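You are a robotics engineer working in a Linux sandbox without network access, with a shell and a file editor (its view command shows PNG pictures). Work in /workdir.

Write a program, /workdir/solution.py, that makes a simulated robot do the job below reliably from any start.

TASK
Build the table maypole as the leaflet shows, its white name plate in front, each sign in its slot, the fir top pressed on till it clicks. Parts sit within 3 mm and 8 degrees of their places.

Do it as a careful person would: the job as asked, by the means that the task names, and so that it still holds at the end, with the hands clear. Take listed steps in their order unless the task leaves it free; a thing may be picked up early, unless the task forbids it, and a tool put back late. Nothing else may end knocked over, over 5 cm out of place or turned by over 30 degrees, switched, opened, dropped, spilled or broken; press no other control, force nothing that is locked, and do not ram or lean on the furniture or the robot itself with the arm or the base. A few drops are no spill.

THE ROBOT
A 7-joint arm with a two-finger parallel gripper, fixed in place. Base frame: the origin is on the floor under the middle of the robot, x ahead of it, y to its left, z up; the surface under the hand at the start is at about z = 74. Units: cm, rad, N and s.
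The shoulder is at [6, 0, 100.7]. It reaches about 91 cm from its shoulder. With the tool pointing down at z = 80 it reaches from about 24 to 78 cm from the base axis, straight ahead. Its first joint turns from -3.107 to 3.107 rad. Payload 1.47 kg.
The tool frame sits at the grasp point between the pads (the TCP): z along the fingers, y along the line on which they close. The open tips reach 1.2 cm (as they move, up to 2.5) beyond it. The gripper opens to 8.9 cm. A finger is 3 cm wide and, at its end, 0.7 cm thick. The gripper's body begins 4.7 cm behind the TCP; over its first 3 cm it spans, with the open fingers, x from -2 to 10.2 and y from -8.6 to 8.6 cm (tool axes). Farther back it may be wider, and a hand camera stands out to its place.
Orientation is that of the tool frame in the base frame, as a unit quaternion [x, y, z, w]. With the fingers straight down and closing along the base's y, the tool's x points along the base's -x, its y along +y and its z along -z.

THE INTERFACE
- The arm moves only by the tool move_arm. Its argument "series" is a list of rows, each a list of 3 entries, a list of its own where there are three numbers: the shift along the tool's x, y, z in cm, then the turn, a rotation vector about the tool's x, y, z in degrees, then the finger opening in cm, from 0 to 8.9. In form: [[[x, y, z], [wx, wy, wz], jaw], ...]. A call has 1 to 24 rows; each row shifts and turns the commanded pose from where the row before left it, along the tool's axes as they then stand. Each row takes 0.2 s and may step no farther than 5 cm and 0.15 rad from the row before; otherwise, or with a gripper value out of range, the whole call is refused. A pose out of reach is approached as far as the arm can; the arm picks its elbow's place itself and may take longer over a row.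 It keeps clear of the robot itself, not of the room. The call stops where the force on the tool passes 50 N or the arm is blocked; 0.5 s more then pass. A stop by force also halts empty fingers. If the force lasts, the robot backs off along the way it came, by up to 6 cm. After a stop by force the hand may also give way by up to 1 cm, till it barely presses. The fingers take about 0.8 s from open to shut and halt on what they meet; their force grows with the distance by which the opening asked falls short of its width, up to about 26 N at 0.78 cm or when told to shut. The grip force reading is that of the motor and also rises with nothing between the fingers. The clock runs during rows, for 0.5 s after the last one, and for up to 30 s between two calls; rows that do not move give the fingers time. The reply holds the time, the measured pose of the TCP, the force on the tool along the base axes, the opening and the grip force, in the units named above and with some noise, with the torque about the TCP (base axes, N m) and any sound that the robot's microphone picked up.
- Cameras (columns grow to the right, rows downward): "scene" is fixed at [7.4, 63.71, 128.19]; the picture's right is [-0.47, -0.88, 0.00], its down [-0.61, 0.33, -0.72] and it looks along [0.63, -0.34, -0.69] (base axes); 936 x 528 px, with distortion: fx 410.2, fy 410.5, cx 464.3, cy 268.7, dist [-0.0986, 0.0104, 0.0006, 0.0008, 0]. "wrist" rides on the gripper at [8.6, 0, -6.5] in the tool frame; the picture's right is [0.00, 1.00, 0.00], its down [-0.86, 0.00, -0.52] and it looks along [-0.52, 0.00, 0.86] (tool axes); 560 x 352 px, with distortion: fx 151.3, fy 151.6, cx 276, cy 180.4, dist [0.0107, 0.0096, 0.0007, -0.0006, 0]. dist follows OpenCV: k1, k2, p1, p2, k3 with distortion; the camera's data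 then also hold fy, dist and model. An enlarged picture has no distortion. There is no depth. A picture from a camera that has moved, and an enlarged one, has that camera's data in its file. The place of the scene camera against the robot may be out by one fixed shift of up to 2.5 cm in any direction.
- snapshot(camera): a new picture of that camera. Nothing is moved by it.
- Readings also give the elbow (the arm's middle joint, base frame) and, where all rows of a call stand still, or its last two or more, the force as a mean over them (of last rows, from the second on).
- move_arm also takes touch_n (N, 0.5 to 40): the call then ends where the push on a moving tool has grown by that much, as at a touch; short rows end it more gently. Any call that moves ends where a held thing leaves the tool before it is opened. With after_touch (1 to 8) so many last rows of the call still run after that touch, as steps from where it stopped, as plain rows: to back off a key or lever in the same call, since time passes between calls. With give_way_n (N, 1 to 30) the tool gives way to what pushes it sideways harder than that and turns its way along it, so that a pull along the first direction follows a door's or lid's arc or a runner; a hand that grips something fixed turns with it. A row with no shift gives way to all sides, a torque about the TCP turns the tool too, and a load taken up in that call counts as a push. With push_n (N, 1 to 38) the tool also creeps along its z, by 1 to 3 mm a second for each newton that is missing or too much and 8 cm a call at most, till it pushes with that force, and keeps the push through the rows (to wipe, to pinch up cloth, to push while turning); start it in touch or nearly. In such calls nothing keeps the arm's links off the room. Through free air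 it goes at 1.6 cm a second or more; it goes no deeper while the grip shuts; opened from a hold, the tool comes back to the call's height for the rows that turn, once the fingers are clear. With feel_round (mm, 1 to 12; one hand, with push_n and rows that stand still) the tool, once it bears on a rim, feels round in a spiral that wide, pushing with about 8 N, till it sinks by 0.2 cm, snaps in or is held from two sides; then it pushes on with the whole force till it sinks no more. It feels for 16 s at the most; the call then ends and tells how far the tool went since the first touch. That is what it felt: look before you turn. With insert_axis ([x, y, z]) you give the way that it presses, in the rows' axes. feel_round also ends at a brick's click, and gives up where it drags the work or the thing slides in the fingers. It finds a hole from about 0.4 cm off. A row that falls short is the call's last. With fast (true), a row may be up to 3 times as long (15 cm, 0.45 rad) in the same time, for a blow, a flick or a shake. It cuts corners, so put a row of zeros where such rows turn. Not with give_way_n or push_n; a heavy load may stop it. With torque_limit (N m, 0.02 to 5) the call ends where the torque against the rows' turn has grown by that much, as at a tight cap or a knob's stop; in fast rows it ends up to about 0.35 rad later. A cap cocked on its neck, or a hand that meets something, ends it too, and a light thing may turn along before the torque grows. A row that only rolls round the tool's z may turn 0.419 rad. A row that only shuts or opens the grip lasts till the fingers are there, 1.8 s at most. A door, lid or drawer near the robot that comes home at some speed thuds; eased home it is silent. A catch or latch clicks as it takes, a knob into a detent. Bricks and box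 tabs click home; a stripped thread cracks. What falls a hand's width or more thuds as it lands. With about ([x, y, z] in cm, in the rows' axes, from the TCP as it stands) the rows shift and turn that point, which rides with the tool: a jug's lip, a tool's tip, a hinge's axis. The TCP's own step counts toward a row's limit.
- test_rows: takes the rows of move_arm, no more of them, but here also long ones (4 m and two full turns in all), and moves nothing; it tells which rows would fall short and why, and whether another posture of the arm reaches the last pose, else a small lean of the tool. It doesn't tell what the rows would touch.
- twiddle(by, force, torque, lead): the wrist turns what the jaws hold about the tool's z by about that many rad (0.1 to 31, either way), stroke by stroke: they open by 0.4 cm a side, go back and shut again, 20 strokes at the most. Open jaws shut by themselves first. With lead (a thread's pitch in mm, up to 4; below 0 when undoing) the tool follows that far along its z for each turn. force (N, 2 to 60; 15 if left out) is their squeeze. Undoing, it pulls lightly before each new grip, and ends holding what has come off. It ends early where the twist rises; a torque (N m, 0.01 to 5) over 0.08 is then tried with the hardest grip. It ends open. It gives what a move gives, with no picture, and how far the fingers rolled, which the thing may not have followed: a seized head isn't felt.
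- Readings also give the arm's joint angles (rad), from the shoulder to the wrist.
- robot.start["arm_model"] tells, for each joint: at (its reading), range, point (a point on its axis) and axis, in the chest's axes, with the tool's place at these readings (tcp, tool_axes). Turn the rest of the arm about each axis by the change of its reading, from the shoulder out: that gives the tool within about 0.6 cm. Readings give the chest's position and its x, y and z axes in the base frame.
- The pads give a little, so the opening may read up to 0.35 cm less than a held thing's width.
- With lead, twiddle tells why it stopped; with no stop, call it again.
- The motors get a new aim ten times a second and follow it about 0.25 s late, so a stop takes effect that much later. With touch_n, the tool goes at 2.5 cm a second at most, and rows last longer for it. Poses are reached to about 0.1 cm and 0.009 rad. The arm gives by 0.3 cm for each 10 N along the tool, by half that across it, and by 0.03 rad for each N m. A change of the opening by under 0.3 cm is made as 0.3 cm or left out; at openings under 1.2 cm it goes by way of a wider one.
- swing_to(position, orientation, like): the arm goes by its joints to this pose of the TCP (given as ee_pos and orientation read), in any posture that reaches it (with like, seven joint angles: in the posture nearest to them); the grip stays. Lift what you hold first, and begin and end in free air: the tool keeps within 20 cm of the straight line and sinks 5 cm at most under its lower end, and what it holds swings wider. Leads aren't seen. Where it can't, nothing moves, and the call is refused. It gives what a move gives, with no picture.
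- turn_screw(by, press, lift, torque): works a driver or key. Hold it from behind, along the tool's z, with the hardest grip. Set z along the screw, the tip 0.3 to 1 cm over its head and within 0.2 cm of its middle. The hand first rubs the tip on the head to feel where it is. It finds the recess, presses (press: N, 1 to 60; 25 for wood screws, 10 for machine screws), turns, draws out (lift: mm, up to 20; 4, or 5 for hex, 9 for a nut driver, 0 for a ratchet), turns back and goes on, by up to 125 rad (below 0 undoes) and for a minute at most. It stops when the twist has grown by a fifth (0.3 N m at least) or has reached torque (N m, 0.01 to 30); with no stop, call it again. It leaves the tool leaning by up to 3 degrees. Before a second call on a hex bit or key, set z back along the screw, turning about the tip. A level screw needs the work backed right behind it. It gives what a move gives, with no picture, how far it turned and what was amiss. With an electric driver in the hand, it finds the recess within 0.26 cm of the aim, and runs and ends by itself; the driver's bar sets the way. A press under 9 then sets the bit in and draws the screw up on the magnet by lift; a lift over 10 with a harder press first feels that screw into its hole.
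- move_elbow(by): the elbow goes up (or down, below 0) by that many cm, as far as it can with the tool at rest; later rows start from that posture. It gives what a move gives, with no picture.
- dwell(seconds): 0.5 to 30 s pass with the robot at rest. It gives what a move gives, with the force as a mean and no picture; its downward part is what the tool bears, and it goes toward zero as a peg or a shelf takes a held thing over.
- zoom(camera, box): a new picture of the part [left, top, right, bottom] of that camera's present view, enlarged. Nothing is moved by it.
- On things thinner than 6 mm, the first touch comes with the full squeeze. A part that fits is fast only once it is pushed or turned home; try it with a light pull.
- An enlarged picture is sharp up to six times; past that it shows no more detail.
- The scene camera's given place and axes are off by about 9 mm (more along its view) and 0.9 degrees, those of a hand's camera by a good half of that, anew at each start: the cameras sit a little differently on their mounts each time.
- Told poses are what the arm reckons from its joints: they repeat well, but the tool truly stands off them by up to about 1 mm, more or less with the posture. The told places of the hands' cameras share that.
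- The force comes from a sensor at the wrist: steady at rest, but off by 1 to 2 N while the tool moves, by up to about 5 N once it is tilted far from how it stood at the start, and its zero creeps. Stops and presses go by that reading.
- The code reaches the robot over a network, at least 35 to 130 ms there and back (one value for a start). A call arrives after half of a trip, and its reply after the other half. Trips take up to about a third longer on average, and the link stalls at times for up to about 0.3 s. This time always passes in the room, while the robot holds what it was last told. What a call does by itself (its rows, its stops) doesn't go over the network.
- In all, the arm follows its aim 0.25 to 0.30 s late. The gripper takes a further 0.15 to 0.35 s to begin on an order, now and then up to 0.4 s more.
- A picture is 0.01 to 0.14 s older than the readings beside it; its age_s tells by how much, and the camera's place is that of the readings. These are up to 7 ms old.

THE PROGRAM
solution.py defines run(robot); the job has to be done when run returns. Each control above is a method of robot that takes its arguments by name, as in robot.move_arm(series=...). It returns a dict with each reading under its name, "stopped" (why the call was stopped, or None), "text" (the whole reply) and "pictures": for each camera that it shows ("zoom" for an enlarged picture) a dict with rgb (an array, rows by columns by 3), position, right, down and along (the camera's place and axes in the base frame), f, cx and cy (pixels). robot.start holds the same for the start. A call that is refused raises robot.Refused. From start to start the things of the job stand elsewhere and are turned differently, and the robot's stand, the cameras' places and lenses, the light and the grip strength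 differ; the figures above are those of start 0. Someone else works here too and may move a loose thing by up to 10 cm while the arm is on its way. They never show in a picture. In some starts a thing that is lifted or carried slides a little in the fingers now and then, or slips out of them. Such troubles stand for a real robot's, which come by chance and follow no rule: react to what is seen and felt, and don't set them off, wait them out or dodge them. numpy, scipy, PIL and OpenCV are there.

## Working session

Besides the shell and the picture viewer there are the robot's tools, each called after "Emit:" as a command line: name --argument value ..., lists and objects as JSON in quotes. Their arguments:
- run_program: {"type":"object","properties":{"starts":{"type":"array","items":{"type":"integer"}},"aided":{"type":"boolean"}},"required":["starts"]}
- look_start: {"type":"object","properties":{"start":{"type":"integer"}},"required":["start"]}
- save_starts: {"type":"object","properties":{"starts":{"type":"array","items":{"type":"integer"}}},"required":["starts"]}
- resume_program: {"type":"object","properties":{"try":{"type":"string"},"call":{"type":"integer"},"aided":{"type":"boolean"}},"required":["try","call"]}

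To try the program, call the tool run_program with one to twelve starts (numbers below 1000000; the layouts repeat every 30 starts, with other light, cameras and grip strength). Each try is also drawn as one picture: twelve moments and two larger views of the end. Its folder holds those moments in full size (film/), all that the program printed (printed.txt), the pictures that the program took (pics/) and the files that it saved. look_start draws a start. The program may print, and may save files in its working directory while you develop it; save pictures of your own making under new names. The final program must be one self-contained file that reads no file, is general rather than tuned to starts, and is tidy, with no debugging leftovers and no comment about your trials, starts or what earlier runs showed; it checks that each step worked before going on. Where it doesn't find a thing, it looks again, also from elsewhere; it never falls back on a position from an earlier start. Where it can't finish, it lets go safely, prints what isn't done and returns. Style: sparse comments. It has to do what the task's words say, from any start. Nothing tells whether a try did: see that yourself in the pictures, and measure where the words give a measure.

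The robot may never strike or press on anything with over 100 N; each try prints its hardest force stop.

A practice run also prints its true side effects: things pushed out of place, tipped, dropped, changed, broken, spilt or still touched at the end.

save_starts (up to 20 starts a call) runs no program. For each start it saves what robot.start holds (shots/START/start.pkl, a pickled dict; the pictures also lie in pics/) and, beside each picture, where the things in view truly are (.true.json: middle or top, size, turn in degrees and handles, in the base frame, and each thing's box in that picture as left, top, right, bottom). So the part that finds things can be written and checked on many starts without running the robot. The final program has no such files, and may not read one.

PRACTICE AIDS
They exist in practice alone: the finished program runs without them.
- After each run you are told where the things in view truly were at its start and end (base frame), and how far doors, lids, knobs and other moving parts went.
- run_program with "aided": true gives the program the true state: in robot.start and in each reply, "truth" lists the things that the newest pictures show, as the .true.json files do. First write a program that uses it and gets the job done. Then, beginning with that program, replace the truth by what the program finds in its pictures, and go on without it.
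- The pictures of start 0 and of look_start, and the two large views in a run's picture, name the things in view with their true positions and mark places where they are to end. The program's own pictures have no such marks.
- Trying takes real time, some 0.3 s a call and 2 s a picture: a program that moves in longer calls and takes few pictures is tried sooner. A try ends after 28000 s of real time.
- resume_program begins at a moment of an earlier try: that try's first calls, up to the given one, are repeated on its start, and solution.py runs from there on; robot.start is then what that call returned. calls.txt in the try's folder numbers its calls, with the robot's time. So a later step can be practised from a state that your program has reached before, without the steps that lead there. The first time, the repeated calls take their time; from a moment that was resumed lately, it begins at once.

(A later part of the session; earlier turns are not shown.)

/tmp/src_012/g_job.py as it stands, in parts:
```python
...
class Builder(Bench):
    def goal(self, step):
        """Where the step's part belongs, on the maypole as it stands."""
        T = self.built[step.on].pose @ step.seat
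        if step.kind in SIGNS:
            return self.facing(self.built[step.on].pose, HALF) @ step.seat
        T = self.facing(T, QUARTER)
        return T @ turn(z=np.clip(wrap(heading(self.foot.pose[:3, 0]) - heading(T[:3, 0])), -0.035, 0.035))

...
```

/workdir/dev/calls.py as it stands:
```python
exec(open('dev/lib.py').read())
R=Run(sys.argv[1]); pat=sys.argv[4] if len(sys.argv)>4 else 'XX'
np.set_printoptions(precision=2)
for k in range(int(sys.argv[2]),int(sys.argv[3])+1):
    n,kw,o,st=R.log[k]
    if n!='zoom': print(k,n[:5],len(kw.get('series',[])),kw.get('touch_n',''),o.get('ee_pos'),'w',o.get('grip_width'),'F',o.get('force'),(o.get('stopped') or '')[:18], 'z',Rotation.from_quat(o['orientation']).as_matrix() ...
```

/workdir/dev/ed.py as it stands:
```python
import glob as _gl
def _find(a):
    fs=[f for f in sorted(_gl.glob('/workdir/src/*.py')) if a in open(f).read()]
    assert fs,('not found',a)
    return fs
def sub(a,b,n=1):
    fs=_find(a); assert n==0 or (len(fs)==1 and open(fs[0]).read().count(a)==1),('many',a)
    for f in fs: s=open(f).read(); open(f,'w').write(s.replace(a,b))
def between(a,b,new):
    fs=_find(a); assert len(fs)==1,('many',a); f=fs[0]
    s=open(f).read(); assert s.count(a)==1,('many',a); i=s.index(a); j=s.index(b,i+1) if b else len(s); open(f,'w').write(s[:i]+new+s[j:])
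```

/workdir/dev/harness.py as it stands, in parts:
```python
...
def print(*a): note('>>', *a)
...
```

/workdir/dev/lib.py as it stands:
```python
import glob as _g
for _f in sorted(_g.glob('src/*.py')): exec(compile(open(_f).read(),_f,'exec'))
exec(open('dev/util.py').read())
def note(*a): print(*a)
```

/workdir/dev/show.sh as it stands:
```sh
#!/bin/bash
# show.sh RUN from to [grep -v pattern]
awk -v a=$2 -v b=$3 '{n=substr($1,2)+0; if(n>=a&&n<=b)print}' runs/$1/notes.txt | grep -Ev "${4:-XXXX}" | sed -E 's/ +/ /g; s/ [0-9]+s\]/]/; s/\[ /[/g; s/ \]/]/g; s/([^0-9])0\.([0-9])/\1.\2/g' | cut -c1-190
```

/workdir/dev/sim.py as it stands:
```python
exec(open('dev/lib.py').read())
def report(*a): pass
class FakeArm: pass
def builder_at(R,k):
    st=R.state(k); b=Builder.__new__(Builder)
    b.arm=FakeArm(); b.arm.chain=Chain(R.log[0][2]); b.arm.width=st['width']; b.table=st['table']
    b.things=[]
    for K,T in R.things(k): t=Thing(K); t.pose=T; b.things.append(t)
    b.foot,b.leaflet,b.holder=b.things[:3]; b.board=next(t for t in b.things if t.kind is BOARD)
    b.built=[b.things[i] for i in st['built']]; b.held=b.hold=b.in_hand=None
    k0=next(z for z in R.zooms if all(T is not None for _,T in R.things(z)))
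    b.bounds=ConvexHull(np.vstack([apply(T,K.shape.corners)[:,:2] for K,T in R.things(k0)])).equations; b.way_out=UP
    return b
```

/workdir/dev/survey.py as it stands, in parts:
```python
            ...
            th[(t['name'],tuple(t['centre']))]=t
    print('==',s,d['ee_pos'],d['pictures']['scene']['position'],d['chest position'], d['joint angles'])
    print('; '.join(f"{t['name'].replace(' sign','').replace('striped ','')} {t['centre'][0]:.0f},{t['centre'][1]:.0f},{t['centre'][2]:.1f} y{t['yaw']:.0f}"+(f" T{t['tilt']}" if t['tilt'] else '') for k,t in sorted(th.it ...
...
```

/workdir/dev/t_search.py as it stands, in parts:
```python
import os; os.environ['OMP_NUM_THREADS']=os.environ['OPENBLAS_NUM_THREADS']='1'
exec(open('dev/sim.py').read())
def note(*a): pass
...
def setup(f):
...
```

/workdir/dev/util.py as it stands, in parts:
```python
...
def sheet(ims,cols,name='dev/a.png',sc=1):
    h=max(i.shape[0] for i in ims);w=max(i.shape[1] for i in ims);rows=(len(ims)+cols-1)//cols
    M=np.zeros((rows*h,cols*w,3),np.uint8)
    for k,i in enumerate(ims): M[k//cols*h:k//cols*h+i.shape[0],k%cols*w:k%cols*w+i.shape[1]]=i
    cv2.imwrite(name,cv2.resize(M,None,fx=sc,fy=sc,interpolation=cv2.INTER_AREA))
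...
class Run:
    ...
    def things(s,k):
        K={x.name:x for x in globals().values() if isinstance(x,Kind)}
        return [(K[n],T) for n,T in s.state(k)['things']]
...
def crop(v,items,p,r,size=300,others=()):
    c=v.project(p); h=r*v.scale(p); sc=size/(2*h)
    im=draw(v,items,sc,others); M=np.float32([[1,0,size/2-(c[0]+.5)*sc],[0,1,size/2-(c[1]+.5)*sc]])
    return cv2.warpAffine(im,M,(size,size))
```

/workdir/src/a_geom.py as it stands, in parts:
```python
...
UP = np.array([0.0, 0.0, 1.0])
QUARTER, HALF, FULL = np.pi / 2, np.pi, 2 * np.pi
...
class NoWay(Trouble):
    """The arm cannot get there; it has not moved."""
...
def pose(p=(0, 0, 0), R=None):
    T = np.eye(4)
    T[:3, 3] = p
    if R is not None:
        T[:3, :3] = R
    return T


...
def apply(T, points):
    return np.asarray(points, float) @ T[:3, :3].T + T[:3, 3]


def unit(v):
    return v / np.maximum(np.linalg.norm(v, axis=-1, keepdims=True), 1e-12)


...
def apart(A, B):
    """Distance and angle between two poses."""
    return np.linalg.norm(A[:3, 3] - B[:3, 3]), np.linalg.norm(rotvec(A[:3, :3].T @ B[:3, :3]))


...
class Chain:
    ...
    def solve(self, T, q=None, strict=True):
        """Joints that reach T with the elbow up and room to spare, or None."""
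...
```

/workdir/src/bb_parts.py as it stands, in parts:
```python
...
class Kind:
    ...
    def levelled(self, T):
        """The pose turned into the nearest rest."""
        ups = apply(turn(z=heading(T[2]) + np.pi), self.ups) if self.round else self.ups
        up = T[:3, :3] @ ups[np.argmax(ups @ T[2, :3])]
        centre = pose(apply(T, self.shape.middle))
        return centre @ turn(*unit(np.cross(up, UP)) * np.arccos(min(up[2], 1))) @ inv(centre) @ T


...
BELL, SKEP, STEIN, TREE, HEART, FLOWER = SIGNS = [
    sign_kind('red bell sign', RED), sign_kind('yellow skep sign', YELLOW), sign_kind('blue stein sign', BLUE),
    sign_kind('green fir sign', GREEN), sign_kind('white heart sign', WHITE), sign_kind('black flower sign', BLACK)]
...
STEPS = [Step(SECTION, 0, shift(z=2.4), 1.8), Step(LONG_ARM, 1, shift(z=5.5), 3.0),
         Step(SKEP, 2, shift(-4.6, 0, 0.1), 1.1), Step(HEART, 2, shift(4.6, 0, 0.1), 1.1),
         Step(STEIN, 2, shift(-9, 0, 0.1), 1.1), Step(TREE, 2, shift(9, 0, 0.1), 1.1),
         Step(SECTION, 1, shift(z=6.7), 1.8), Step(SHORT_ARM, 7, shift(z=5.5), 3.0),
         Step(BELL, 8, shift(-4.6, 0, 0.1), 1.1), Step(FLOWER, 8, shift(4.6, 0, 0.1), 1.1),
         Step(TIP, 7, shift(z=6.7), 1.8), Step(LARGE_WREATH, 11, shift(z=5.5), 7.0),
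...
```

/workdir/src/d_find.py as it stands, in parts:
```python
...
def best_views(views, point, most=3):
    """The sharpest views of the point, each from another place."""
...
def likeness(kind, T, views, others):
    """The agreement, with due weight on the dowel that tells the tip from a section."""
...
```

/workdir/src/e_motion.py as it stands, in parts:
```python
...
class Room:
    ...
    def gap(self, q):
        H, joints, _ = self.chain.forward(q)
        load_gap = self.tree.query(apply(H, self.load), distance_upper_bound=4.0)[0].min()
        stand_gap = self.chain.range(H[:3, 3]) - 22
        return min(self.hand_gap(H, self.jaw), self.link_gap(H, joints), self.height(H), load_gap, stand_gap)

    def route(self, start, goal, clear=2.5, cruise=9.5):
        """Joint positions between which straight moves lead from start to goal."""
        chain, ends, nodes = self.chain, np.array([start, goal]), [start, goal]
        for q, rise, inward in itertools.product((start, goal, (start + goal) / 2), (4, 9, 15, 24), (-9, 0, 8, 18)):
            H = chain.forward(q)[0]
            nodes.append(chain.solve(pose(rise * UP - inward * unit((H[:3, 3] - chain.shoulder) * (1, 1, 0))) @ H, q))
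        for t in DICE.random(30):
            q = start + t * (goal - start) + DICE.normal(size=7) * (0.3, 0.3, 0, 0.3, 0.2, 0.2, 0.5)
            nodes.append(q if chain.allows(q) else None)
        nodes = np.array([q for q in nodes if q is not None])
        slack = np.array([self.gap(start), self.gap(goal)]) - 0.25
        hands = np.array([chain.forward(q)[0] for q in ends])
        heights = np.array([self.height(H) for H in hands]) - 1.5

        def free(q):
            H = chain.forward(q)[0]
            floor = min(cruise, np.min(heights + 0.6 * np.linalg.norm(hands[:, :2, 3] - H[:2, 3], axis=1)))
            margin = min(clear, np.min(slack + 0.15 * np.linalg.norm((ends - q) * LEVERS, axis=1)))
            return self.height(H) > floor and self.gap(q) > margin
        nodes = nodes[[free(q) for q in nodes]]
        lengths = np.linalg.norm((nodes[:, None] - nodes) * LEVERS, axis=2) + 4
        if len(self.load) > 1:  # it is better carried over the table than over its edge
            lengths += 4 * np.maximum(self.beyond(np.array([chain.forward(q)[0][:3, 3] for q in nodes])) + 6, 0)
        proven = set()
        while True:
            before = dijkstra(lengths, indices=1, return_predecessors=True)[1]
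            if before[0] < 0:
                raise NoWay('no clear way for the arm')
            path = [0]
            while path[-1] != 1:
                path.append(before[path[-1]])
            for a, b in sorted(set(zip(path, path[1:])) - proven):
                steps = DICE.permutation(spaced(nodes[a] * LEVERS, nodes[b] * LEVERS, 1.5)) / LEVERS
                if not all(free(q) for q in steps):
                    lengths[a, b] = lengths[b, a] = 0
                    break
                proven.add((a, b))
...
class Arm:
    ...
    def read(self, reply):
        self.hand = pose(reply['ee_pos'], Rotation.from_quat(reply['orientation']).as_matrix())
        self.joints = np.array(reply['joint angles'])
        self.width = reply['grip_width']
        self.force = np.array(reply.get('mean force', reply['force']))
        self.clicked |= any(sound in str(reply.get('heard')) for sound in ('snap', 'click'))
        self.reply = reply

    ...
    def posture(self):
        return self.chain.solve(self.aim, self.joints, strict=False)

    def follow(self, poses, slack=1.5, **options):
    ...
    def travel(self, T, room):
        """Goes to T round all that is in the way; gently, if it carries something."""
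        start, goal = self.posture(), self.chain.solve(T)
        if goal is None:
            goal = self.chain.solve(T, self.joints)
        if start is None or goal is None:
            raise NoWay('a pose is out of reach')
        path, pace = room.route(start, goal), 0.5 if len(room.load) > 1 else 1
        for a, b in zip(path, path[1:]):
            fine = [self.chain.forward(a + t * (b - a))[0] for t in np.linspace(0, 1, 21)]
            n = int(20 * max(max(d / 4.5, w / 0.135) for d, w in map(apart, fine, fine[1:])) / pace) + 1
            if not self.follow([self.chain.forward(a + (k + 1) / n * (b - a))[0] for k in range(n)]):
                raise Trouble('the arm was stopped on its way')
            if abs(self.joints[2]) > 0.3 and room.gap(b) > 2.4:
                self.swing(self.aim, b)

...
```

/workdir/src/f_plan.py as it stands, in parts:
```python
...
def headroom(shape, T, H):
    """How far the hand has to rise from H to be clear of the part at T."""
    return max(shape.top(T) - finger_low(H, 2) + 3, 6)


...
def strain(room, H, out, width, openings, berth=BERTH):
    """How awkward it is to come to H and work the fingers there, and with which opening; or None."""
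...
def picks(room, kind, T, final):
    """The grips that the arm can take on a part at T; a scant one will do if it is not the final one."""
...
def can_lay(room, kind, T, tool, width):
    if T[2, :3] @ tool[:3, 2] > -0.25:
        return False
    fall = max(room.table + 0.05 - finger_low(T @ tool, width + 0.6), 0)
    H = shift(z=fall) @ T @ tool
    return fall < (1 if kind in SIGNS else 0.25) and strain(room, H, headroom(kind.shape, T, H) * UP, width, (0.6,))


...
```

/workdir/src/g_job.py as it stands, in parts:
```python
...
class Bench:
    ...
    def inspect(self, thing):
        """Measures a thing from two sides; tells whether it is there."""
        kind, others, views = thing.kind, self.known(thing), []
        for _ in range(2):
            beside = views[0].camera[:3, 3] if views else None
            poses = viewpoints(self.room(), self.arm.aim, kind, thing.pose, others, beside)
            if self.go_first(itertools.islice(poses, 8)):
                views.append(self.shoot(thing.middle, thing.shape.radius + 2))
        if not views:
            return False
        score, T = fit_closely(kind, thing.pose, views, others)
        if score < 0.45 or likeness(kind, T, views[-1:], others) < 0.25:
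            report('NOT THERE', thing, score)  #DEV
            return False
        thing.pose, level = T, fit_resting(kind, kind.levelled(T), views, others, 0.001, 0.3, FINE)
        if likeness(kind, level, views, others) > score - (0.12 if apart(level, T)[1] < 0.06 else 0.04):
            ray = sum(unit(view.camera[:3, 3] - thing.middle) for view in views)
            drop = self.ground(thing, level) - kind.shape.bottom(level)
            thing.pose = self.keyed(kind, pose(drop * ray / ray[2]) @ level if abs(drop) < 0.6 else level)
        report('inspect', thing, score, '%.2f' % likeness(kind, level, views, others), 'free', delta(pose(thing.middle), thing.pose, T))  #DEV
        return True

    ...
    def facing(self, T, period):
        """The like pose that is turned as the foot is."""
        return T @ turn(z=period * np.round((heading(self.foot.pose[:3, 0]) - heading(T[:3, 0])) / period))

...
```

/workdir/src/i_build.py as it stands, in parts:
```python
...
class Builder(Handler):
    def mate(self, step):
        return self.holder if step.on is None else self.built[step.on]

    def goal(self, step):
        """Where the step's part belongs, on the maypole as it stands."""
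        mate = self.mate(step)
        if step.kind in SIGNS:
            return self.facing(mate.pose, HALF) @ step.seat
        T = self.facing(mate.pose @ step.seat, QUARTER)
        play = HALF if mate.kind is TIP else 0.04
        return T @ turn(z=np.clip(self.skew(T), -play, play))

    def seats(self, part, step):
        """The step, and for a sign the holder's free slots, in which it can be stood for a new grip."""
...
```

```bash
cd /workdir && dev/show.sh 028_start40 715 1040 | cut -c1-210
```

```text
[715] inspect pole tip .65 [33.83 63.21 81.38] lean 0 yaw -46.1 err [-.07 .01 -.02] yaw -46.0 tilt 0 .63 free (.01 .01 .11|-.3 .1 3.4)
[715] grip .01 1.0 3.4 tilt 0 yaw 112.3 [0. 0. 9.61]
[719] take pole tip .59 [33.83 63.21 81.38] lean 0 yaw -46.1 err [-.07 .01 -.02] yaw -46.0 tilt 0 (-.00 .00 -.00|.0 -.0 .0)
[725] take pole tip .53 [33.82 63.21 81.38] lean 0 yaw -46.1 err [-.08 .01 -.02] yaw -46.0 tilt 0 (-.00 -.01 -.00|.0 .0 .0)
[734] in hand pole tip .58 [33.81 63.25 84.45] lean 0 yaw -45.9 err [.01 -.05 -.05] yaw -46.0 tilt 0 [.58 .54 .53] (.00 -.03 -.00|.0 .0 -.0)
[735] !! move_arm stopped in row 6: the held thing left the tool; the commanded pose is now the measured one None [39.36, 55.98, 92.87] .0
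[735] >> Trying again: the arm was stopped on its way
[746] candidates pole tip .73 [36.3 60.6 81.5]
[751] inspect pole tip .75 [36.33 60.62 81.38] lean 0 yaw -29.4 err [-.07 .02 -.02] yaw -45.0 tilt 0 .66 free (.03 .02 .10|.0 .7 -.5)
[751] grip .0 1.0 3.4 tilt 0 yaw 92.8 [0. 0. 9.61]
[755] take pole tip .61 [36.33 60.62 81.38] lean 0 yaw -29.4 err [-.07 .02 -.02] yaw -45.0 tilt 0 (.03 -.05 -.00|-.0 -.0 .0)
[762] take pole tip .52 [36.36 60.57 81.38] lean 0 yaw -29.4 err [-.04 -.03 -.02] yaw -45.0 tilt 0 (-.01 .00 .00|.0 .0 -.0)
[771] in hand pole tip .65 [36.38 60.59 85.38] lean 0 yaw -29.4 err [-.12 -.01 -.02] yaw -44.0 tilt 0 [.65 .61 .55] (.00 -.04 .00|.0 .1 .0)
[776] mate (.09 -.01 -.00|.0 -.0 -.0) .65 [0. 4. 0.] [-0. -3. 0.]
[779] in hand pole tip .70 [41.07 35.44 100.8] lean 0 yaw -45.0 err [-.03 .04 .1] yaw -58.0 tilt 0 [.7 .68 .65] (.01 .00 .04|.0 .2 -.0)
[787] peck [-.02 -.03 -.04] -.03 [-.8 -.7 1.4]
[798] peck [.01 -.11 -.17] -.21 [-.8 -.1 1.7]
[800] in hand pole tip .68 [41.02 35.22 98.43] lean 0 yaw -45.0 err [-.08 .02 .03] yaw -58.0 tilt 0 [.68 .64 .59] (.00 .01 .02|-.0 .0 .0)
[806] peck [.02 -.11 -.96] -.4 [-1. -.3 .4]
[807] down [0. -.03 -.06] [-.9 .1 2.8]
[815] inspect pole tip .79 [41.06 35.33 96.06] lean 0 yaw -50.2 err [-.04 .03 .06] yaw -45.0 tilt 0 .78 free (.00 -.01 .03|.2 .3 5.4)
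[815] off seat [0. -.05 -.03] .0 skew 5.1
[815] STEP MEND long cross arm
[820] inspect long cross arm .79 [40.94 35.4 82.59] lean 0 yaw 134.8 err [-.06 0. .09] yaw 135.0 tilt 0 .78 free (.01 .01 .01|-1.7 1.8 -.0)
[820] STEP MEND yellow skep sign
[826] inspect yellow skep sign .84 [37.78 38.62 84.47] lean 0 yaw -44.7 err [-.02 .02 -.03] yaw -45.0 tilt 0 .84 free (.00 .00 -.01|.2 -.3 -.2)
[826] off seat [.09 .03 -.13] .0 skew -.4
[826] STEP MEND white heart sign
[835] inspect white heart sign .76 [44.17 32.15 84.49] lean 0 yaw -45.5 err [-.03 -.05 -.01] yaw -46.0 tilt 0 .74 free (.01 -.01 -.01|-.2 -.6 .3)
[835] off seat [-.01 -0. -.1] .0 skew .4
[835] STEP MEND blue stein sign
[840] inspect blue stein sign .84 [34.62 41.81 84.48] lean 0 yaw -44.6 err [-.08 .01 -.02] yaw -45.0 tilt 0 .84 free (-.00 -.00 -.00|-.0 .2 .1)
[840] off seat [-0. .03 -.11] .0 skew -.5
[840] STEP MEND green fir sign
[846] inspect green fir sign .84 [47.24 29.04 84.52] lean 0 yaw -44.6 err [-.06 .04 .02] yaw -45.0 tilt 0 .83 free (-.01 -.00 .00|.4 .6 .3)
[846] off seat [-.04 -.02 -.07] .0 skew -.5
[846] STEP MEND short cross arm
[852] inspect short cross arm .81 [41.03 35.4 89.2] lean 7 yaw 134.8 err [-.07 -0. 0.] yaw 135.0 tilt 0 .76 free (.00 -.00 -.00|.0 .0 .0)
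[852] STEP MEND red bell sign
[857] inspect red bell sign .75 [37.79 38.7 91.19] lean 0 yaw -45.8 err [-.01 0. -.01] yaw -46.0 tilt 0 .76 free (.02 .02 .00|.5 -.6 .0)
[857] off seat [-.03 -.02 -0.] 7.0 skew .7
[857] grip 1.75 .6 3.0 tilt -15 yaw 180.0 [0. 0. 6.]
[862] take red bell sign .89 [37.79 38.7 91.19] lean 0 yaw -45.8 err [-.01 0. -.01] yaw -46.0 tilt 0 (.03 .04 -.00|-.0 .0 .0)
[866] take red bell sign .80 [37.82 38.74 91.19] lean 0 yaw -45.8 err [.02 .04 -.01] yaw -46.0 tilt 0 (.01 -.02 .00|-.0 .0 -.2)
[873] in hand red bell sign .85 [37.76 38.79 105.23] lean 0 yaw -46.0 err [-.04 -.01 -.07] yaw -45.0 tilt 0 [.85 .81] (.01 .01 .05|.1 .0 .1)
[879] mate (.01 .04 -.01|.1 -.1 -.4) .71 [1. 3. 1.] [0. -4. -0.]
[882] in hand red bell sign .82 [37.48 38.52 95.42] lean 7 yaw -45.3 err [-.02 .02 .02] yaw -45.0 tilt 7 [.82 .78] (-.00 .00 .00|.1 -.0 .1)
[889] peck [-.05 .04 -.71] -.3 [-.9 -.6 .4]
[890] tab .4 .04
[891] down [-.08 -.04 -.01] [-1.2 -.2 .8]
[900] inspect red bell sign .71 [37.66 38.66 91.17] lean 0 yaw -42.8 err [-.14 -.04 -.03] yaw -45.0 tilt 0 .70 free (.02 .02 -.00|1.3 -1.6 -2.6)
[900] off seat [-.08 -.2 .02] 7.1 skew -2.3
[900] grip 1.75 .6 3.0 tilt -15 yaw 180.0 [0. 0. 6.]
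[904] take red bell sign .83 [37.66 38.66 91.17] lean 0 yaw -42.8 err [-.14 -.04 -.03] yaw -45.0 tilt 0 (.02 .07 -.00|-.0 .0 -2.0)
[907] take red bell sign .85 [37.69 38.73 91.17] lean 0 yaw -44.8 err [-.11 .03 -.03] yaw -45.0 tilt 0 (.06 -.05 .00|.0 -.0 -.3)
[914] in hand red bell sign .84 [37.68 38.73 105.24] lean 0 yaw -45.2 err [-.02 .03 -.06] yaw -45.0 tilt 0 [.84 .8] (.01 -.00 .03|.1 -.0 .1)
[920] mate (-.01 .01 -.01|.0 -.0 .5) .72 [1. 3. 1.] [0. -4. -0.]
[923] in hand red bell sign .80 [37.32 38.54 95.42] lean 7 yaw -44.9 err [.02 .04 .02] yaw -44.0 tilt 7 [.8 .75] (-.00 .01 .01|.2 -.0 .3)
[930] peck [-.04 .11 -.75] -.38 [-1.2 -.2 .7]
[931] tab .39 .03
[932] down [-0. .07 .03] [-1.3 -.4 1.]
[941] inspect red bell sign .75 [37.69 38.65 91.17] lean 0 yaw -43.1 err [-.11 .05 -.03] yaw -44.0 tilt 0 .74 free (.01 .01 -.01|1.5 -.4 -1.4)
[941] off seat [-.02 -.15 .02] 7.1 skew -2.0
[941] grip 1.75 .6 3.0 tilt -15 yaw 180.0 [0. 0. 6.]
[946] take red bell sign .83 [37.69 38.65 91.17] lean 0 yaw -43.1 err [-.11 .05 -.03] yaw -44.0 tilt 0 (.05 .01 -.00|-.0 .0 -1.3)
[953] take red bell sign .80 [37.75 38.65 91.17] lean 0 yaw -44.4 err [-.05 .05 -.03] yaw -44.0 tilt 0 (.02 -.01 .00|-.0 -.0 .1)
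[960] in hand red bell sign .84 [37.74 38.74 105.22] lean 0 yaw -44.3 err [.04 .04 -.08] yaw -44.0 tilt 0 [.84 .8] (.01 -.00 .02|-.0 -.0 -.0)
[966] mate (.05 .01 -.01|.0 -.1 .2) .72 [2. 3. 1.] [0. -4. -0.]
[969] in hand red bell sign .80 [37.36 38.6 95.26] lean 7 yaw -44.5 err [-.04 0. -.04] yaw -44.0 tilt 7 [.8 .76] (-.00 -.00 .00|.0 -.0 .1)
[979] peck [-.09 .02 -.71] -.39 [-1.1 -.3 .5]
[980] tab .4 .05
[981] down [-.09 0. -.02] [-1.3 -.3 1.1]
[990] inspect red bell sign .74 [37.67 38.68 91.17] lean 0 yaw -42.9 err [-.03 -.02 -.03] yaw -44.0 tilt 0 .70 free (.00 .01 -.00|.6 -1.1 -1.7)
[990] off seat [-.11 -.12 .03] 7.1 skew -2.2
[990] grip 1.75 .6 3.0 tilt -15 yaw 180.0 [0. 0. 6.]
[994] take red bell sign .85 [37.67 38.68 91.17] lean 0 yaw -42.9 err [-.03 -.02 -.03] yaw -44.0 tilt 0 (.04 .04 -.00|.0 -.0 -1.4)
[998] take red bell sign .80 [37.7 38.72 91.17] lean 0 yaw -44.3 err [0. .02 -.03] yaw -44.0 tilt 0 (.01 -.02 .00|-.0 .0 -.3)
[1008] in hand red bell sign .82 [37.64 38.75 105.24] lean 0 yaw -44.6 err [-.06 .05 .04] yaw -44.0 tilt 0 [.82 .78] (.01 .00 .02|.0 -.0 -.0)
[1014] mate (-.00 .00 -.00|.0 -.0 -.0) .72 [2. 3. 1.] [0. -3. -0.]
[1017] !! move_arm stopped in row 7: the held thing left the tool; the commanded pose is now the measured one thud [32.93, 39.91, 97.64] .0
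[1017] >> Trying again: the arm was stopped on its way
[1028] candidates red bell sign .70 [27.9 38.6 75.7] .54 [28.8 38.4 75.6]
[1036] inspect red bell sign .76 [27.92 38.64 75.68] lean 90 yaw 121.9 err [-.08 .04 -.02] yaw 75.0 tilt 90 .76 free (.01 .01 -.07|.1 .1 .0)
[1036] RELAY [10.23 49.76 75.02] 1.5708054839042036 5.0 [0. 0. 6.]
[1037] >> Trying again: no clear way for the arm
```

```bash
cd /workdir && dev/show.sh 028_start40 1060 1280 'peck|tab|down|take|mate' | cut -c1-170; mkdir -p dev/keep && python3 dev/calls.py 028_start40 1268 1277
```

```text
[1060] inspect red bell sign .76 [27.91 38.62 75.68] lean 90 yaw -108.9 err [-.09 .02 -.02] yaw 75.0 tilt 90 .76 free (.01 .01 -.12|-.1 .1 -.0)
[1060] RELAY [10.3 50.15 75.02] 1.5708020087293881 5.0 [0. 0. 6.]
[1061] >> Trying again: no clear way for the arm
[1066] inspect red bell sign .75 [27.9 38.61 75.68] lean 90 yaw -111.6 err [-.1 .01 -.02] yaw 75.0 tilt 90 .75 free (.01 .01 -.14|-.0 .1 -.0)
[1066] RELAY [10.24 49.85 75.02] 1.5708039216299898 5.0 [0. 0. 6.]
[1079] in hand red bell sign .82 [28.03 38.48 88.47] lean 90 yaw -92.8 err [.03 -.02 -.13] yaw -12.0 tilt 90 [.82 .78 .74] (-.01 .05 .08|-.1 -.1 .1)
[1095] candidates red bell sign .73 [12.6 50.5 74.2] .45 [13.5 50.3 74.2] .44 [13.3 51. 74.3]
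[1100] inspect red bell sign .74 [12.57 50.56 74.27] lean 90 yaw 80.7 err [-.03 -.04 -.03] yaw -99.0 tilt 90 .74 free (.00 .00 .03|.5 -.1 .2)
[1100] grip 7.08 3.4 5.8 tilt -45 yaw 90.0 [0. 0. 6.]
[1116] in hand red bell sign .87 [12.48 50.6 78.01] lean 90 yaw 82.3 err [-.02 0. .01] yaw -98.0 tilt 90 [.87 .83 .78] (.05 -.01 .03|.7 .0 -.7)
[1116] TO HOLDER [-6.8 -3.2 .5]
[1126] in hand red bell sign .79 [55.29 15.85 81.19] lean 0 yaw 126.9 err [-.01 .05 -.01] yaw -53.0 tilt 2 SLID [.4 .79 .77] (.26 .04 .27|-.0 .0 .1)
[1126] >> Trying again: the red bell sign slid in the fingers
[1129] in hand red bell sign .83 [55.27 15.86 82.2] lean 0 yaw 126.9 err [-.03 .06 -0.] yaw -53.0 tilt 2 [.83 .79 .77] (-.00 -.00 .00|-.0 .0 .0)
[1129] TO HOLDER [-6.8 -3.2 .5]
[1136] in hand red bell sign .85 [55.36 15.86 81.51] lean 1 yaw 127.7 err [-.04 .06 .01] yaw -52.0 tilt 2 [.85 .81 .78] (-.00 .00 .00|-.0 .0 .0)
[1152] inspect red bell sign .80 [55.69 15.94 76.97] lean 0 yaw 128.0 err [-.01 -.06 -.03] yaw -52.0 tilt 0 .80 free (.00 .02 .03|.4 -.2 .2)
[1152] grip 1.77 .6 3.0 tilt -15 yaw 180.0 [0. 0. 6.]
[1171] in hand red bell sign .82 [55.59 15.9 82.08] lean 0 yaw 128.6 err [-.01 -0. -.02] yaw -52.0 tilt 0 [.82 .79] (-.01 .01 -.01|-.1 -.1 -.1)
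[1183] in hand red bell sign .83 [37.53 38.58 95.13] lean 7 yaw -44.9 err [.03 -.02 .03] yaw 135.0 tilt 7 [.83 .79] (-.00 -.00 -.00|.0 -.0 .1)
[1200] inspect red bell sign .71 [37.76 38.65 91.17] lean 0 yaw -43.3 err [-.04 .05 -.03] yaw 135.0 tilt 0 .70 free (-.01 .01 -.01|.7 -.9 -2.0)
[1200] off seat [.01 -.09 .03] 7.2 skew -1.8
[1200] grip 1.75 .6 3.0 tilt -15 yaw 180.0 [0. 0. 6.]
[1219] in hand red bell sign .83 [37.79 38.72 105.13] lean 0 yaw -45.1 err [-.01 .02 .03] yaw 135.0 tilt 0 [.83 .79] (.01 -.01 .04|-.0 -.0 -.0)
[1228] in hand red bell sign .81 [37.57 38.48 95.19] lean 7 yaw -45.2 err [-.03 -.02 -.01] yaw 135.0 tilt 7 [.81 .77] (.00 -.00 -.00|.0 -.0 .1)
[1250] inspect red bell sign .80 [37.79 38.58 91.2] lean 0 yaw -45.3 err [-.01 -.02 0.] yaw 135.0 tilt 0 .79 free (.01 .03 -.01|.7 -.1 .1)
[1250] off seat [.02 -.13 .08] 7.2 skew .2
[1250] grip 1.75 .6 3.0 tilt -15 yaw 180.0 [0. 0. 6.]
[1268] >> Stopped: all tries with the red bell sign have failed.
[1268] >> Not in place: short cross arm, red bell sign, large wreath, small wreath, fir top.
[1270] ASIDE [11.24 48.33 74.32] .8641556357788702
[1276] cpu 216
1268 move_ 3 15 [37.85, 38.67, 106.62] w 0.6 F [-1.3, -0.6, 0.2]  z [ 0.18 -0.18 -0.97] q [ 1.03  0.11 -0.03  1.63 -0.25  1.46 -1.31]
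1269 move_ 4  [37.85, 38.67, 106.62] w 0.6 F [-1.4, -0.5, 0.2]  z [ 0.18 -0.18 -0.97] q [ 1.03  0.11 -0.03  1.63 -0.25  1.46 -1.31]
1270 move_ 17  [14.11, 50.62, 84.53] w 0.6 F [-0.7, -1.2, -0.2]  z [-0.41 -0.66 -0.63] q [ 1.23  1.2   0.19  0.63  0.12  2.16 -0.98]
1271 move_ 1  [14.08, 50.6, 84.51] w 0.6 F [-1.1, -1.0, -0.5]  z [-0.41 -0.66 -0.63] q [ 1.23  1.2   0.19  0.63  0.12  2.16 -0.98]
1272 move_ 24 3 [14.07, 50.52, 79.71] w 0.6 F [-0.9, -1.1, -0.6]  z [-0.41 -0.66 -0.63] q [ 1.23  1.24  0.18  0.69  0.11  2.06 -1.  ]
1273 move_ 14 3 [14.01, 50.39, 77.31] w 0.6 F [-0.9, -1.3, 0.0] stopped in row 14: z [-0.41 -0.66 -0.63] q [ 1.23  1.27  0.18  0.71  0.1   2.02 -1.01]
1274 move_ 1  [14.01, 50.41, 77.41] w 0.6 F [-0.9, -1.1, -0.5]  z [-0.41 -0.66 -0.63] q [ 1.23  1.26  0.18  0.71  0.1   2.02 -1.01]
1275 move_ 1  [14.0, 50.41, 77.41] w 1.2 F [-0.8, -1.2, -0.5]  z [-0.41 -0.66 -0.63] q [ 1.23  1.26  0.18  0.71  0.1   2.02 -1.01]
1276 move_ 6 8 [14.55, 51.1, 78.21] w 1.2 F [-0.9, -0.8, -0.4]  z [-0.41 -0.66 -0.63] q [ 1.25  1.43  0.18  0.38  0.1   2.19 -1.  ]Traceback (most recent call last):
  File "/workdir/dev/calls.py", line 5, in <module>
    n,kw,o,st=R.log[k]
              ~~~~~^^^
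IndexError: list index out of range
```

```bash
cd /workdir && cat dev/util.py; df -h /workdir | tail -1; du -sh runs dev
```

```text
import pickle,glob,time,sys
np.set_printoptions(precision=3,suppress=True,linewidth=160)
def told(pic): return pose(pic['position'],Rotation.from_matrix(np.array([pic['right'],pic['down'],pic['along']]).T).as_matrix())
def load(run,tags=None):
    L=pickle.load(open(f'runs/{run}/log.pkl','rb')); fs=sorted(f for f in glob.glob(f'runs/{run}/pics/*.png') if '/000_' not in f)
    assert len(fs)==len(L)
    for l,f in zip(L,fs): l['pic']['rgb']=cv2.imread(f)[:,:,::-1].copy(); l['file']=f
    W=[l for l in L if l['pic']['rgb'].shape[1]==560]
    Ms=[inv(pose(l['p'],l['R']))@told(l['pic']) for l in W]
    M=pose(np.mean([m[:3,3] for m in Ms],0),Rotation.from_matrix([m[:3,:3] for m in Ms]).mean().as_matrix())
    W=[l for l in W if l['cam']=='zoom']
    tc=np.median(np.vstack([l['pic']['rgb'][:200:4,::4].reshape(-1,3) for l in W if l['tag'] in('survey','short cross arm','little fir top','striped pole section') or 'arm pre' in l['tag'] or 'section pre' in l['tag']]),0)
    V=[]
    for l in W:
        if tags and not any(t in l['tag'] for t in tags): continue
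        v=View(l['pic'],told(l['pic'])@inv(M),M,tc,l['w']); v.tag=l['tag']; v.rgb=l['pic']['rgb']; v.file=l['file']; V.append(v)
    TT={}
    for l in L:
        for t in l['truth'] or []: TT.setdefault((t['name'],round(t['centre'][0]/3),round(t['centre'][1]/3)),t)
    return V,M,list(TT.values())
def draw(v,items,sc=1,others=()):
    im=cv2.resize(np.ascontiguousarray(np.clip(v.image*140,0,255).astype(np.uint8)[:,:,::-1]),None,fx=sc,fy=sc,interpolation=cv2.INTER_CUBIC)
    for s,T in items:
        for p in outline(s,T,v,others)[1]:
            cv2.circle(im,tuple(np.round(((p+0.5)*sc-0.5)*16).astype(int)),10,(255,255,0),-1,cv2.LINE_AA,4)
    return im
def sheet(ims,cols,name='dev/a.png',sc=1):
    h=max(i.shape[0] for i in ims);w=max(i.shape[1] for i in ims);rows=(len(ims)+cols-1)//cols
    M=np.zeros((rows*h,cols*w,3),np.uint8)
    for k,i in enumerate(ims): M[k//cols*h:k//cols*h+i.shape[0],k%cols*w:k%cols*w+i.shape[1]]=i
    cv2.imwrite(name,cv2.resize(M,None,fx=sc,fy=sc,interpolation=cv2.INTER_AREA))
def true_pose(t):
    return pose(t['centre'])@turn(z=np.radians(t['yaw']))@shift(z=-t['size'][2]/2)
class Run:
    def __init__(s,run):
        s.log=pickle.load(open(f'runs/{run}/log.pkl','rb'))
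        s.zooms=[k for k,l in enumerate(s.log) if l[0]=='zoom']
        fs=sorted(glob.glob(f'runs/{run}/pics/*_zoom.png'),key=lambda f:int(f.split('/')[-1].split('_')[0]))
        s.files=dict(zip(s.zooms,fs)); s.notes=open(f'runs/{run}/notes.txt').read().splitlines()
    def last(s,k,n=1): return [z for z in s.zooms if z<=k][-n:]
    def state(s,k): return s.log[s.last(k)[0]][3]
    def truth(s,k,name=''): return [t for t in s.log[s.last(k)[0]][2].get('truth') or [] if name in t['name']]
    def things(s,k):
        K={x.name:x for x in globals().values() if isinstance(x,Kind)}
        return [(K[n],T) for n,T in s.state(k)['things']]
    def known(s,k,*but): return [(K.shape,T) for i,(K,T) in enumerate(s.things(k)) if T is not None and i not in but and i!=s.state(k)['held']]
    def view(s,k):
        k=s.last(k)[0]; st=s.state(k); pic=dict(s.log[k][2]['pictures']['zoom'],rgb=cv2.imread(s.files[k])[:,:,::-1].copy())
        v=View(pic,told(pic)@inv(st['told']),st['mount'],st['tc'],st['width']); v.rgb=pic['rgb']; return v
    def views(s,k,n): return [s.view(z) for z in s.last(k,n)]
    def calls(s,pat):
        import re
        return [int(l[1:].split()[0]) for l in s.notes if re.search(pat,l)]
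def delta(frame, A, B):
    D = inv(frame) @ B @ inv(A) @ frame
    return '(%.2f %.2f %.2f|%.1f %.1f %.1f)' % (*D[:3, 3], *np.degrees(rotvec(D[:3, :3])))
def crop(v,items,p,r,size=300,others=()):
    c=v.project(p); h=r*v.scale(p); sc=size/(2*h)
    im=draw(v,items,sc,others); M=np.float32([[1,0,size/2-(c[0]+.5)*sc],[0,1,size/2-(c[1]+.5)*sc]])
    return cv2.warpAffine(im,M,(size,size))
/dev/vda        252G  2.5G   79G   4% /
891M	runs
134M	dev
```

```bash
cd /workdir && for d in runs/01[5-9]_* runs/02*; do [ -f $d/notes.txt ] && grep -A1 "off seat" $d/notes.txt | grep -B1 -E "  grip|RELAY|SHOVE" | grep "off seat" | sed "s|^|$d |" ; done | sed -E 's/ +/ /g' | cut -c1-140; echo; cat runs/01[5-9]_*/notes.txt runs/02*/notes.txt | grep "Trying again" | sed -E 's/^\[[^]]*\] >> Trying again: //; s/(red|yellow|blue|green|white|black) [a-z]* sign/SIGN/' | sort | uniq -c | sort -rn
```

```text
runs/015_start14 [208 274s] off seat [-0.44 0.35 -0.6 ] 3.4 skew -15.1
runs/019_start15 [556 740s] off seat [-0.06 0.01 -0.4 ] 1.5 skew 23.5
runs/028_start40 [857 1204s] off seat [-0.03 -0.02 -0. ] 7.0 skew 0.7
runs/028_start40 [900 1273s] off seat [-0.08 -0.2 0.02] 7.1 skew -2.3
runs/028_start40 [941 1338s] off seat [-0.02 -0.15 0.02] 7.1 skew -2.0
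runs/028_start40 [990 1412s] off seat [-0.11 -0.12 0.03] 7.1 skew -2.2
runs/028_start40 [1200 1741s] off seat [ 0.01 -0.09 0.03] 7.2 skew -1.8
runs/028_start40 [1250 1811s] off seat [ 0.02 -0.13 0.08] 7.2 skew 0.2

     60 dropped
     51 the hand cannot get at the SIGN
     20 the pole tip was not where it had been
     15 the hand cannot get at the short cross arm
     15 a pose is out of reach
     13 there is no place to put the large wreath down
     11 the arm was stopped on its way
     11 the SIGN slid in the fingers
      6 no clear way for the arm
      3 the short cross arm slid in the fingers
      3 the pole tip slid in the fingers
      3 the pole section slid in the fingers
      2 the small wreath slid in the fingers
      2 the short cross arm is no longer where it was
      2 the long cross arm slid in the fingers
      2 the fingers missed the SIGN
      2 the SIGN is not in the fingers as it should be
      1 the small wreath is no longer where it was
      1 the short cross arm is not in the fingers as it should be
      1 the pole tip is no longer where it was
      1 the pole section is no longer where it was
      1 the pole section does not find its seat
      1 the long cross arm is not in the fingers as it should be
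      1 the long cross arm is no longer where it was
      1 the large wreath is not in the fingers as it should be
      1 the large wreath is no longer where it was
      1 the fingers missed the pole section
      1 the fingers met something at the short cross arm
      1 the fingers met something at the long cross arm
      1 it found no way there; nothing moved
```

```bash
cd /workdir && cat > /tmp/e.py <<'EOF'
exec(open('dev/ed.py').read())
between('''        mate = self.mate(step)
        if step.kind in SIGNS:
            return self.facing(mate.pose, HALF)''','''        play = HALF if''','''        mate = self.mate(step)
        base = mate.kind.levelled(mate.pose)
        if step.on:
            base[2, 3] = self.goal(STEPS[step.on - 1])[2, 3]
        if step.kind in SIGNS:
            return self.facing(base, HALF) @ step.seat
        T = self.facing(base @ step.seat, QUARTER)
''')
sub('''        if likeness(kind, level, views, others) > score - (0.12 if apart(level, T)[1] < 0.06 else 0.04):
''','''        slight = apart(level, T)[1] < 0.06 or np.abs(apply(level - T, kind.shape.corners)[:, 2]).max() < 0.25
        if likeness(kind, level, views, others) > score - (0.12 if slight else 0.04):
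''')
sub('''        return self.chain.solve(self.aim, self.joints, strict=False)
''','''        q = self.chain.solve(self.aim, self.joints, strict=False)
        return self.joints if q is None else q
''')
sub("if start is None or goal is None:","if goal is None:")
EOF
python3 /tmp/e.py
cat > /tmp/c.py <<'EOF'
exec(open('dev/sim.py').read())
R=Run('028_start40'); k=1036
b=builder_at(R,k); part=[t for t in b.things if t.kind is BELL][0]
part.pose=R.things(1040)[b.things.index(part)][1]
room=b.room(part); ch=b.arm.chain
us=sorted(itertools.islice(picks(room,BELL,part.pose,False),120),key=lambda g:g.cost)
print(len(us))
start=np.array(R.log[1037][2]['joint angles'])
for g in us:
    if g.hold.width!=5: continue
    b.arm.width=g.opening; r=b.room()
    H=pose(g.out)@part.pose@g.tool; q=ch.solve(H)
    gaps=[r.gap(ch.solve(pose(s*unit(g.out))@H,q,False)) for s in (0,2,4,6,8,10,12)]
    try: r.route(start,q); ok='ok'
    except NoWay: ok='NOWAY'
    print(round(g.cost,2),g.opening,g.out,np.round(gaps,2),ok)
EOF
python3 /tmp/c.py | head -30
```

```text
14
7.19 7.4 [0. 0. 6.] [1.28 1.59 1.87 2.05 2.4  3.15 4.  ] NOWAY
7.52 7.4 [0. 0. 6.] [1.28 1.59 1.87 2.05 2.4  3.15 4.  ] NOWAY
7.62 7.4 [0. 0. 6.] [1.   0.69 1.21 2.04 2.05 2.8  4.  ] ok
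7.89 7.4 [0. 0. 6.] [1.02 0.86 0.92 2.05 2.05 2.8  4.  ] ok
7.91 7.4 [0. 0. 6.] [1.   0.69 1.21 2.04 2.05 2.8  4.  ] NOWAY
```

```bash
cd /workdir && cat > /tmp/e.py <<'EOF'
exec(open('dev/ed.py').read())
sub('''    def route(self, start, goal, clear=2.5, cruise=9.5):
        """Joint positions between which straight moves lead from start to goal."""
''','''    def route(self, start, goal, care=1.0, clear=2.5, cruise=9.5):
        """Joint positions between which straight moves lead from start to goal; care scales the gaps near these."""
''')
sub('''        slack = np.array([self.gap(start), self.gap(goal)]) - 0.25
''','''        slack = np.array([min(gap - 0.25, care * gap) for gap in map(self.gap, ends)])
''')
sub("np.min(slack + 0.15 * np.linalg.norm(","np.min(slack + 0.15 * care * np.linalg.norm(")
sub('''            if before[0] < 0:
                raise NoWay('no clear way for the arm')
''','''            if before[0] < 0 and care < 1:
                raise NoWay('no clear way for the arm')
            if before[0] < 0:
                return self.route(start, goal, 0.4)
''')
sub('''    return fall < (1 if kind in SIGNS else 0.25) and strain(room, H, headroom(kind.shape, T, H) * UP, width, (0.6,))
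''','''    out = headroom(kind.shape, T, H) * UP - 1.6 * H[:3, 2]
    return fall < (1 if kind in SIGNS else 0.25) and strain(room, H, out, width, (0.6,))
''')
EOF
python3 /tmp/e.py; python3 /tmp/c.py; time python3 dev/t_search.py all
```

```text
14
7.19 7.4 [0. 0. 6.] [1.28 1.59 1.87 2.05 2.4  3.15 4.  ] ok
7.52 7.4 [0. 0. 6.] [1.28 1.59 1.87 2.05 2.4  3.15 4.  ] ok
7.62 7.4 [0. 0. 6.] [1.   0.69 1.21 2.04 2.05 2.8  4.  ] ok
7.89 7.4 [0. 0. 6.] [1.02 0.86 0.92 2.05 2.05 2.8  4.  ] ok
7.91 7.4 [0. 0. 6.] [1.   0.69 1.21 2.04 2.05 2.8  4.  ] ok
026_start11_333 blue stein sign rank -1  truth [28.7 -6.1  1.9] tilt 90 hint 5 |  1s
026_start11_449 yellow skep sign rank -1  truth [ 23.7 -11.9   1.9] tilt 90 hint 1 |  2s
026_start11_563 pole tip rank -1  truth [-21.3  -4.6   1. ] tilt 90 hint 11 | 0.72@1.1/90 3s
026_start11_598 pole tip rank -1  truth [-19.2  -5.3   1. ] tilt 90 hint 2 | 0.72@1.4/89 3s
026_start22_297 white heart sign rank -1  truth [ 24.5 -13.1   1.9] tilt 90 hint 4 | 0.46@35.5/164 0.45@36.3/90 0.41@29.7/66 5s
026_start22_423 yellow skep sign rank -1  truth [ 37.1 -14.5   1.9] tilt 90 hint 9 |  3s
026_start22_464 red bell sign rank -1  truth [ 32.3 -12.3   3.3] tilt 90 hint 6 |  4s
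026_start22_518 pole tip rank -1  truth [-28.8   4.2   6.2] tilt 0 hint 3 |  1s
026_start22_592 short cross arm rank -1  truth [-19.3  -9.9   0.6] tilt 180 hint 3 | 0.80@0.1/1 7s
026_start26_290 white heart sign rank -1  truth [34.8 -9.2  1.9] tilt 90 hint 3 | 0.62@28.7/90 0.49@27.7/90 0.48@28.0/90 5s
026_start26_510 yellow skep sign rank -1  truth [ 24.6 -12.1   1.9] tilt 90 hint 5 |  3s
026_start26_636 pole tip rank -1  truth [-35.   13.2   1.7] tilt 84 hint 6 | 0.73@1.1/86 4s
026_start5_269 white heart sign rank 2 0.42 truth [26.1 -6.8  1.9] tilt 90 hint 4 | 0.53@16.9/90 0.43@24.3/90 0.42@0.9/90 5s
026_start5_345 green fir sign rank -1  truth [32.2  0.4  1.9] tilt 90 hint 7 |  2s
026_start5_738 small wreath rank -1  truth [ 3.3 -7.2  2.7] tilt 36 hint 1 | 0.47@1.5/134 3s
76 first 61 missed 14
real	2m52.071s
user	5m24.400s
sys	0m1.675s
```

```bash
cd /workdir && cat > /tmp/v.py <<'EOF'
exec(open('dev/t_search.py').read())
ims=[]
for n in sys.argv[1:]:
    D,b,part,sw=setup('dev/data/%s.pkl'%n); c=np.array(D['truth']['centre'])
    v=best_views(sw.views,c)[0]
    ims.append(crop(v,[],c,11,240))
    m=v.colours[part.kind.colour]; keep=v.image; v.image=np.dstack([m]*3)*1.8; ims.append(crop(v,[],c,11,240))
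sheet(ims,6)
EOF
python3 /tmp/v.py 026_start11_333 026_start11_449 026_start22_297 026_start22_423 026_start22_464 026_start22_518 026_start26_290 026_start26_510 026_start5_269 026_start5_345 026_start5_738 026_start26_636
```

```text
(no output)
```

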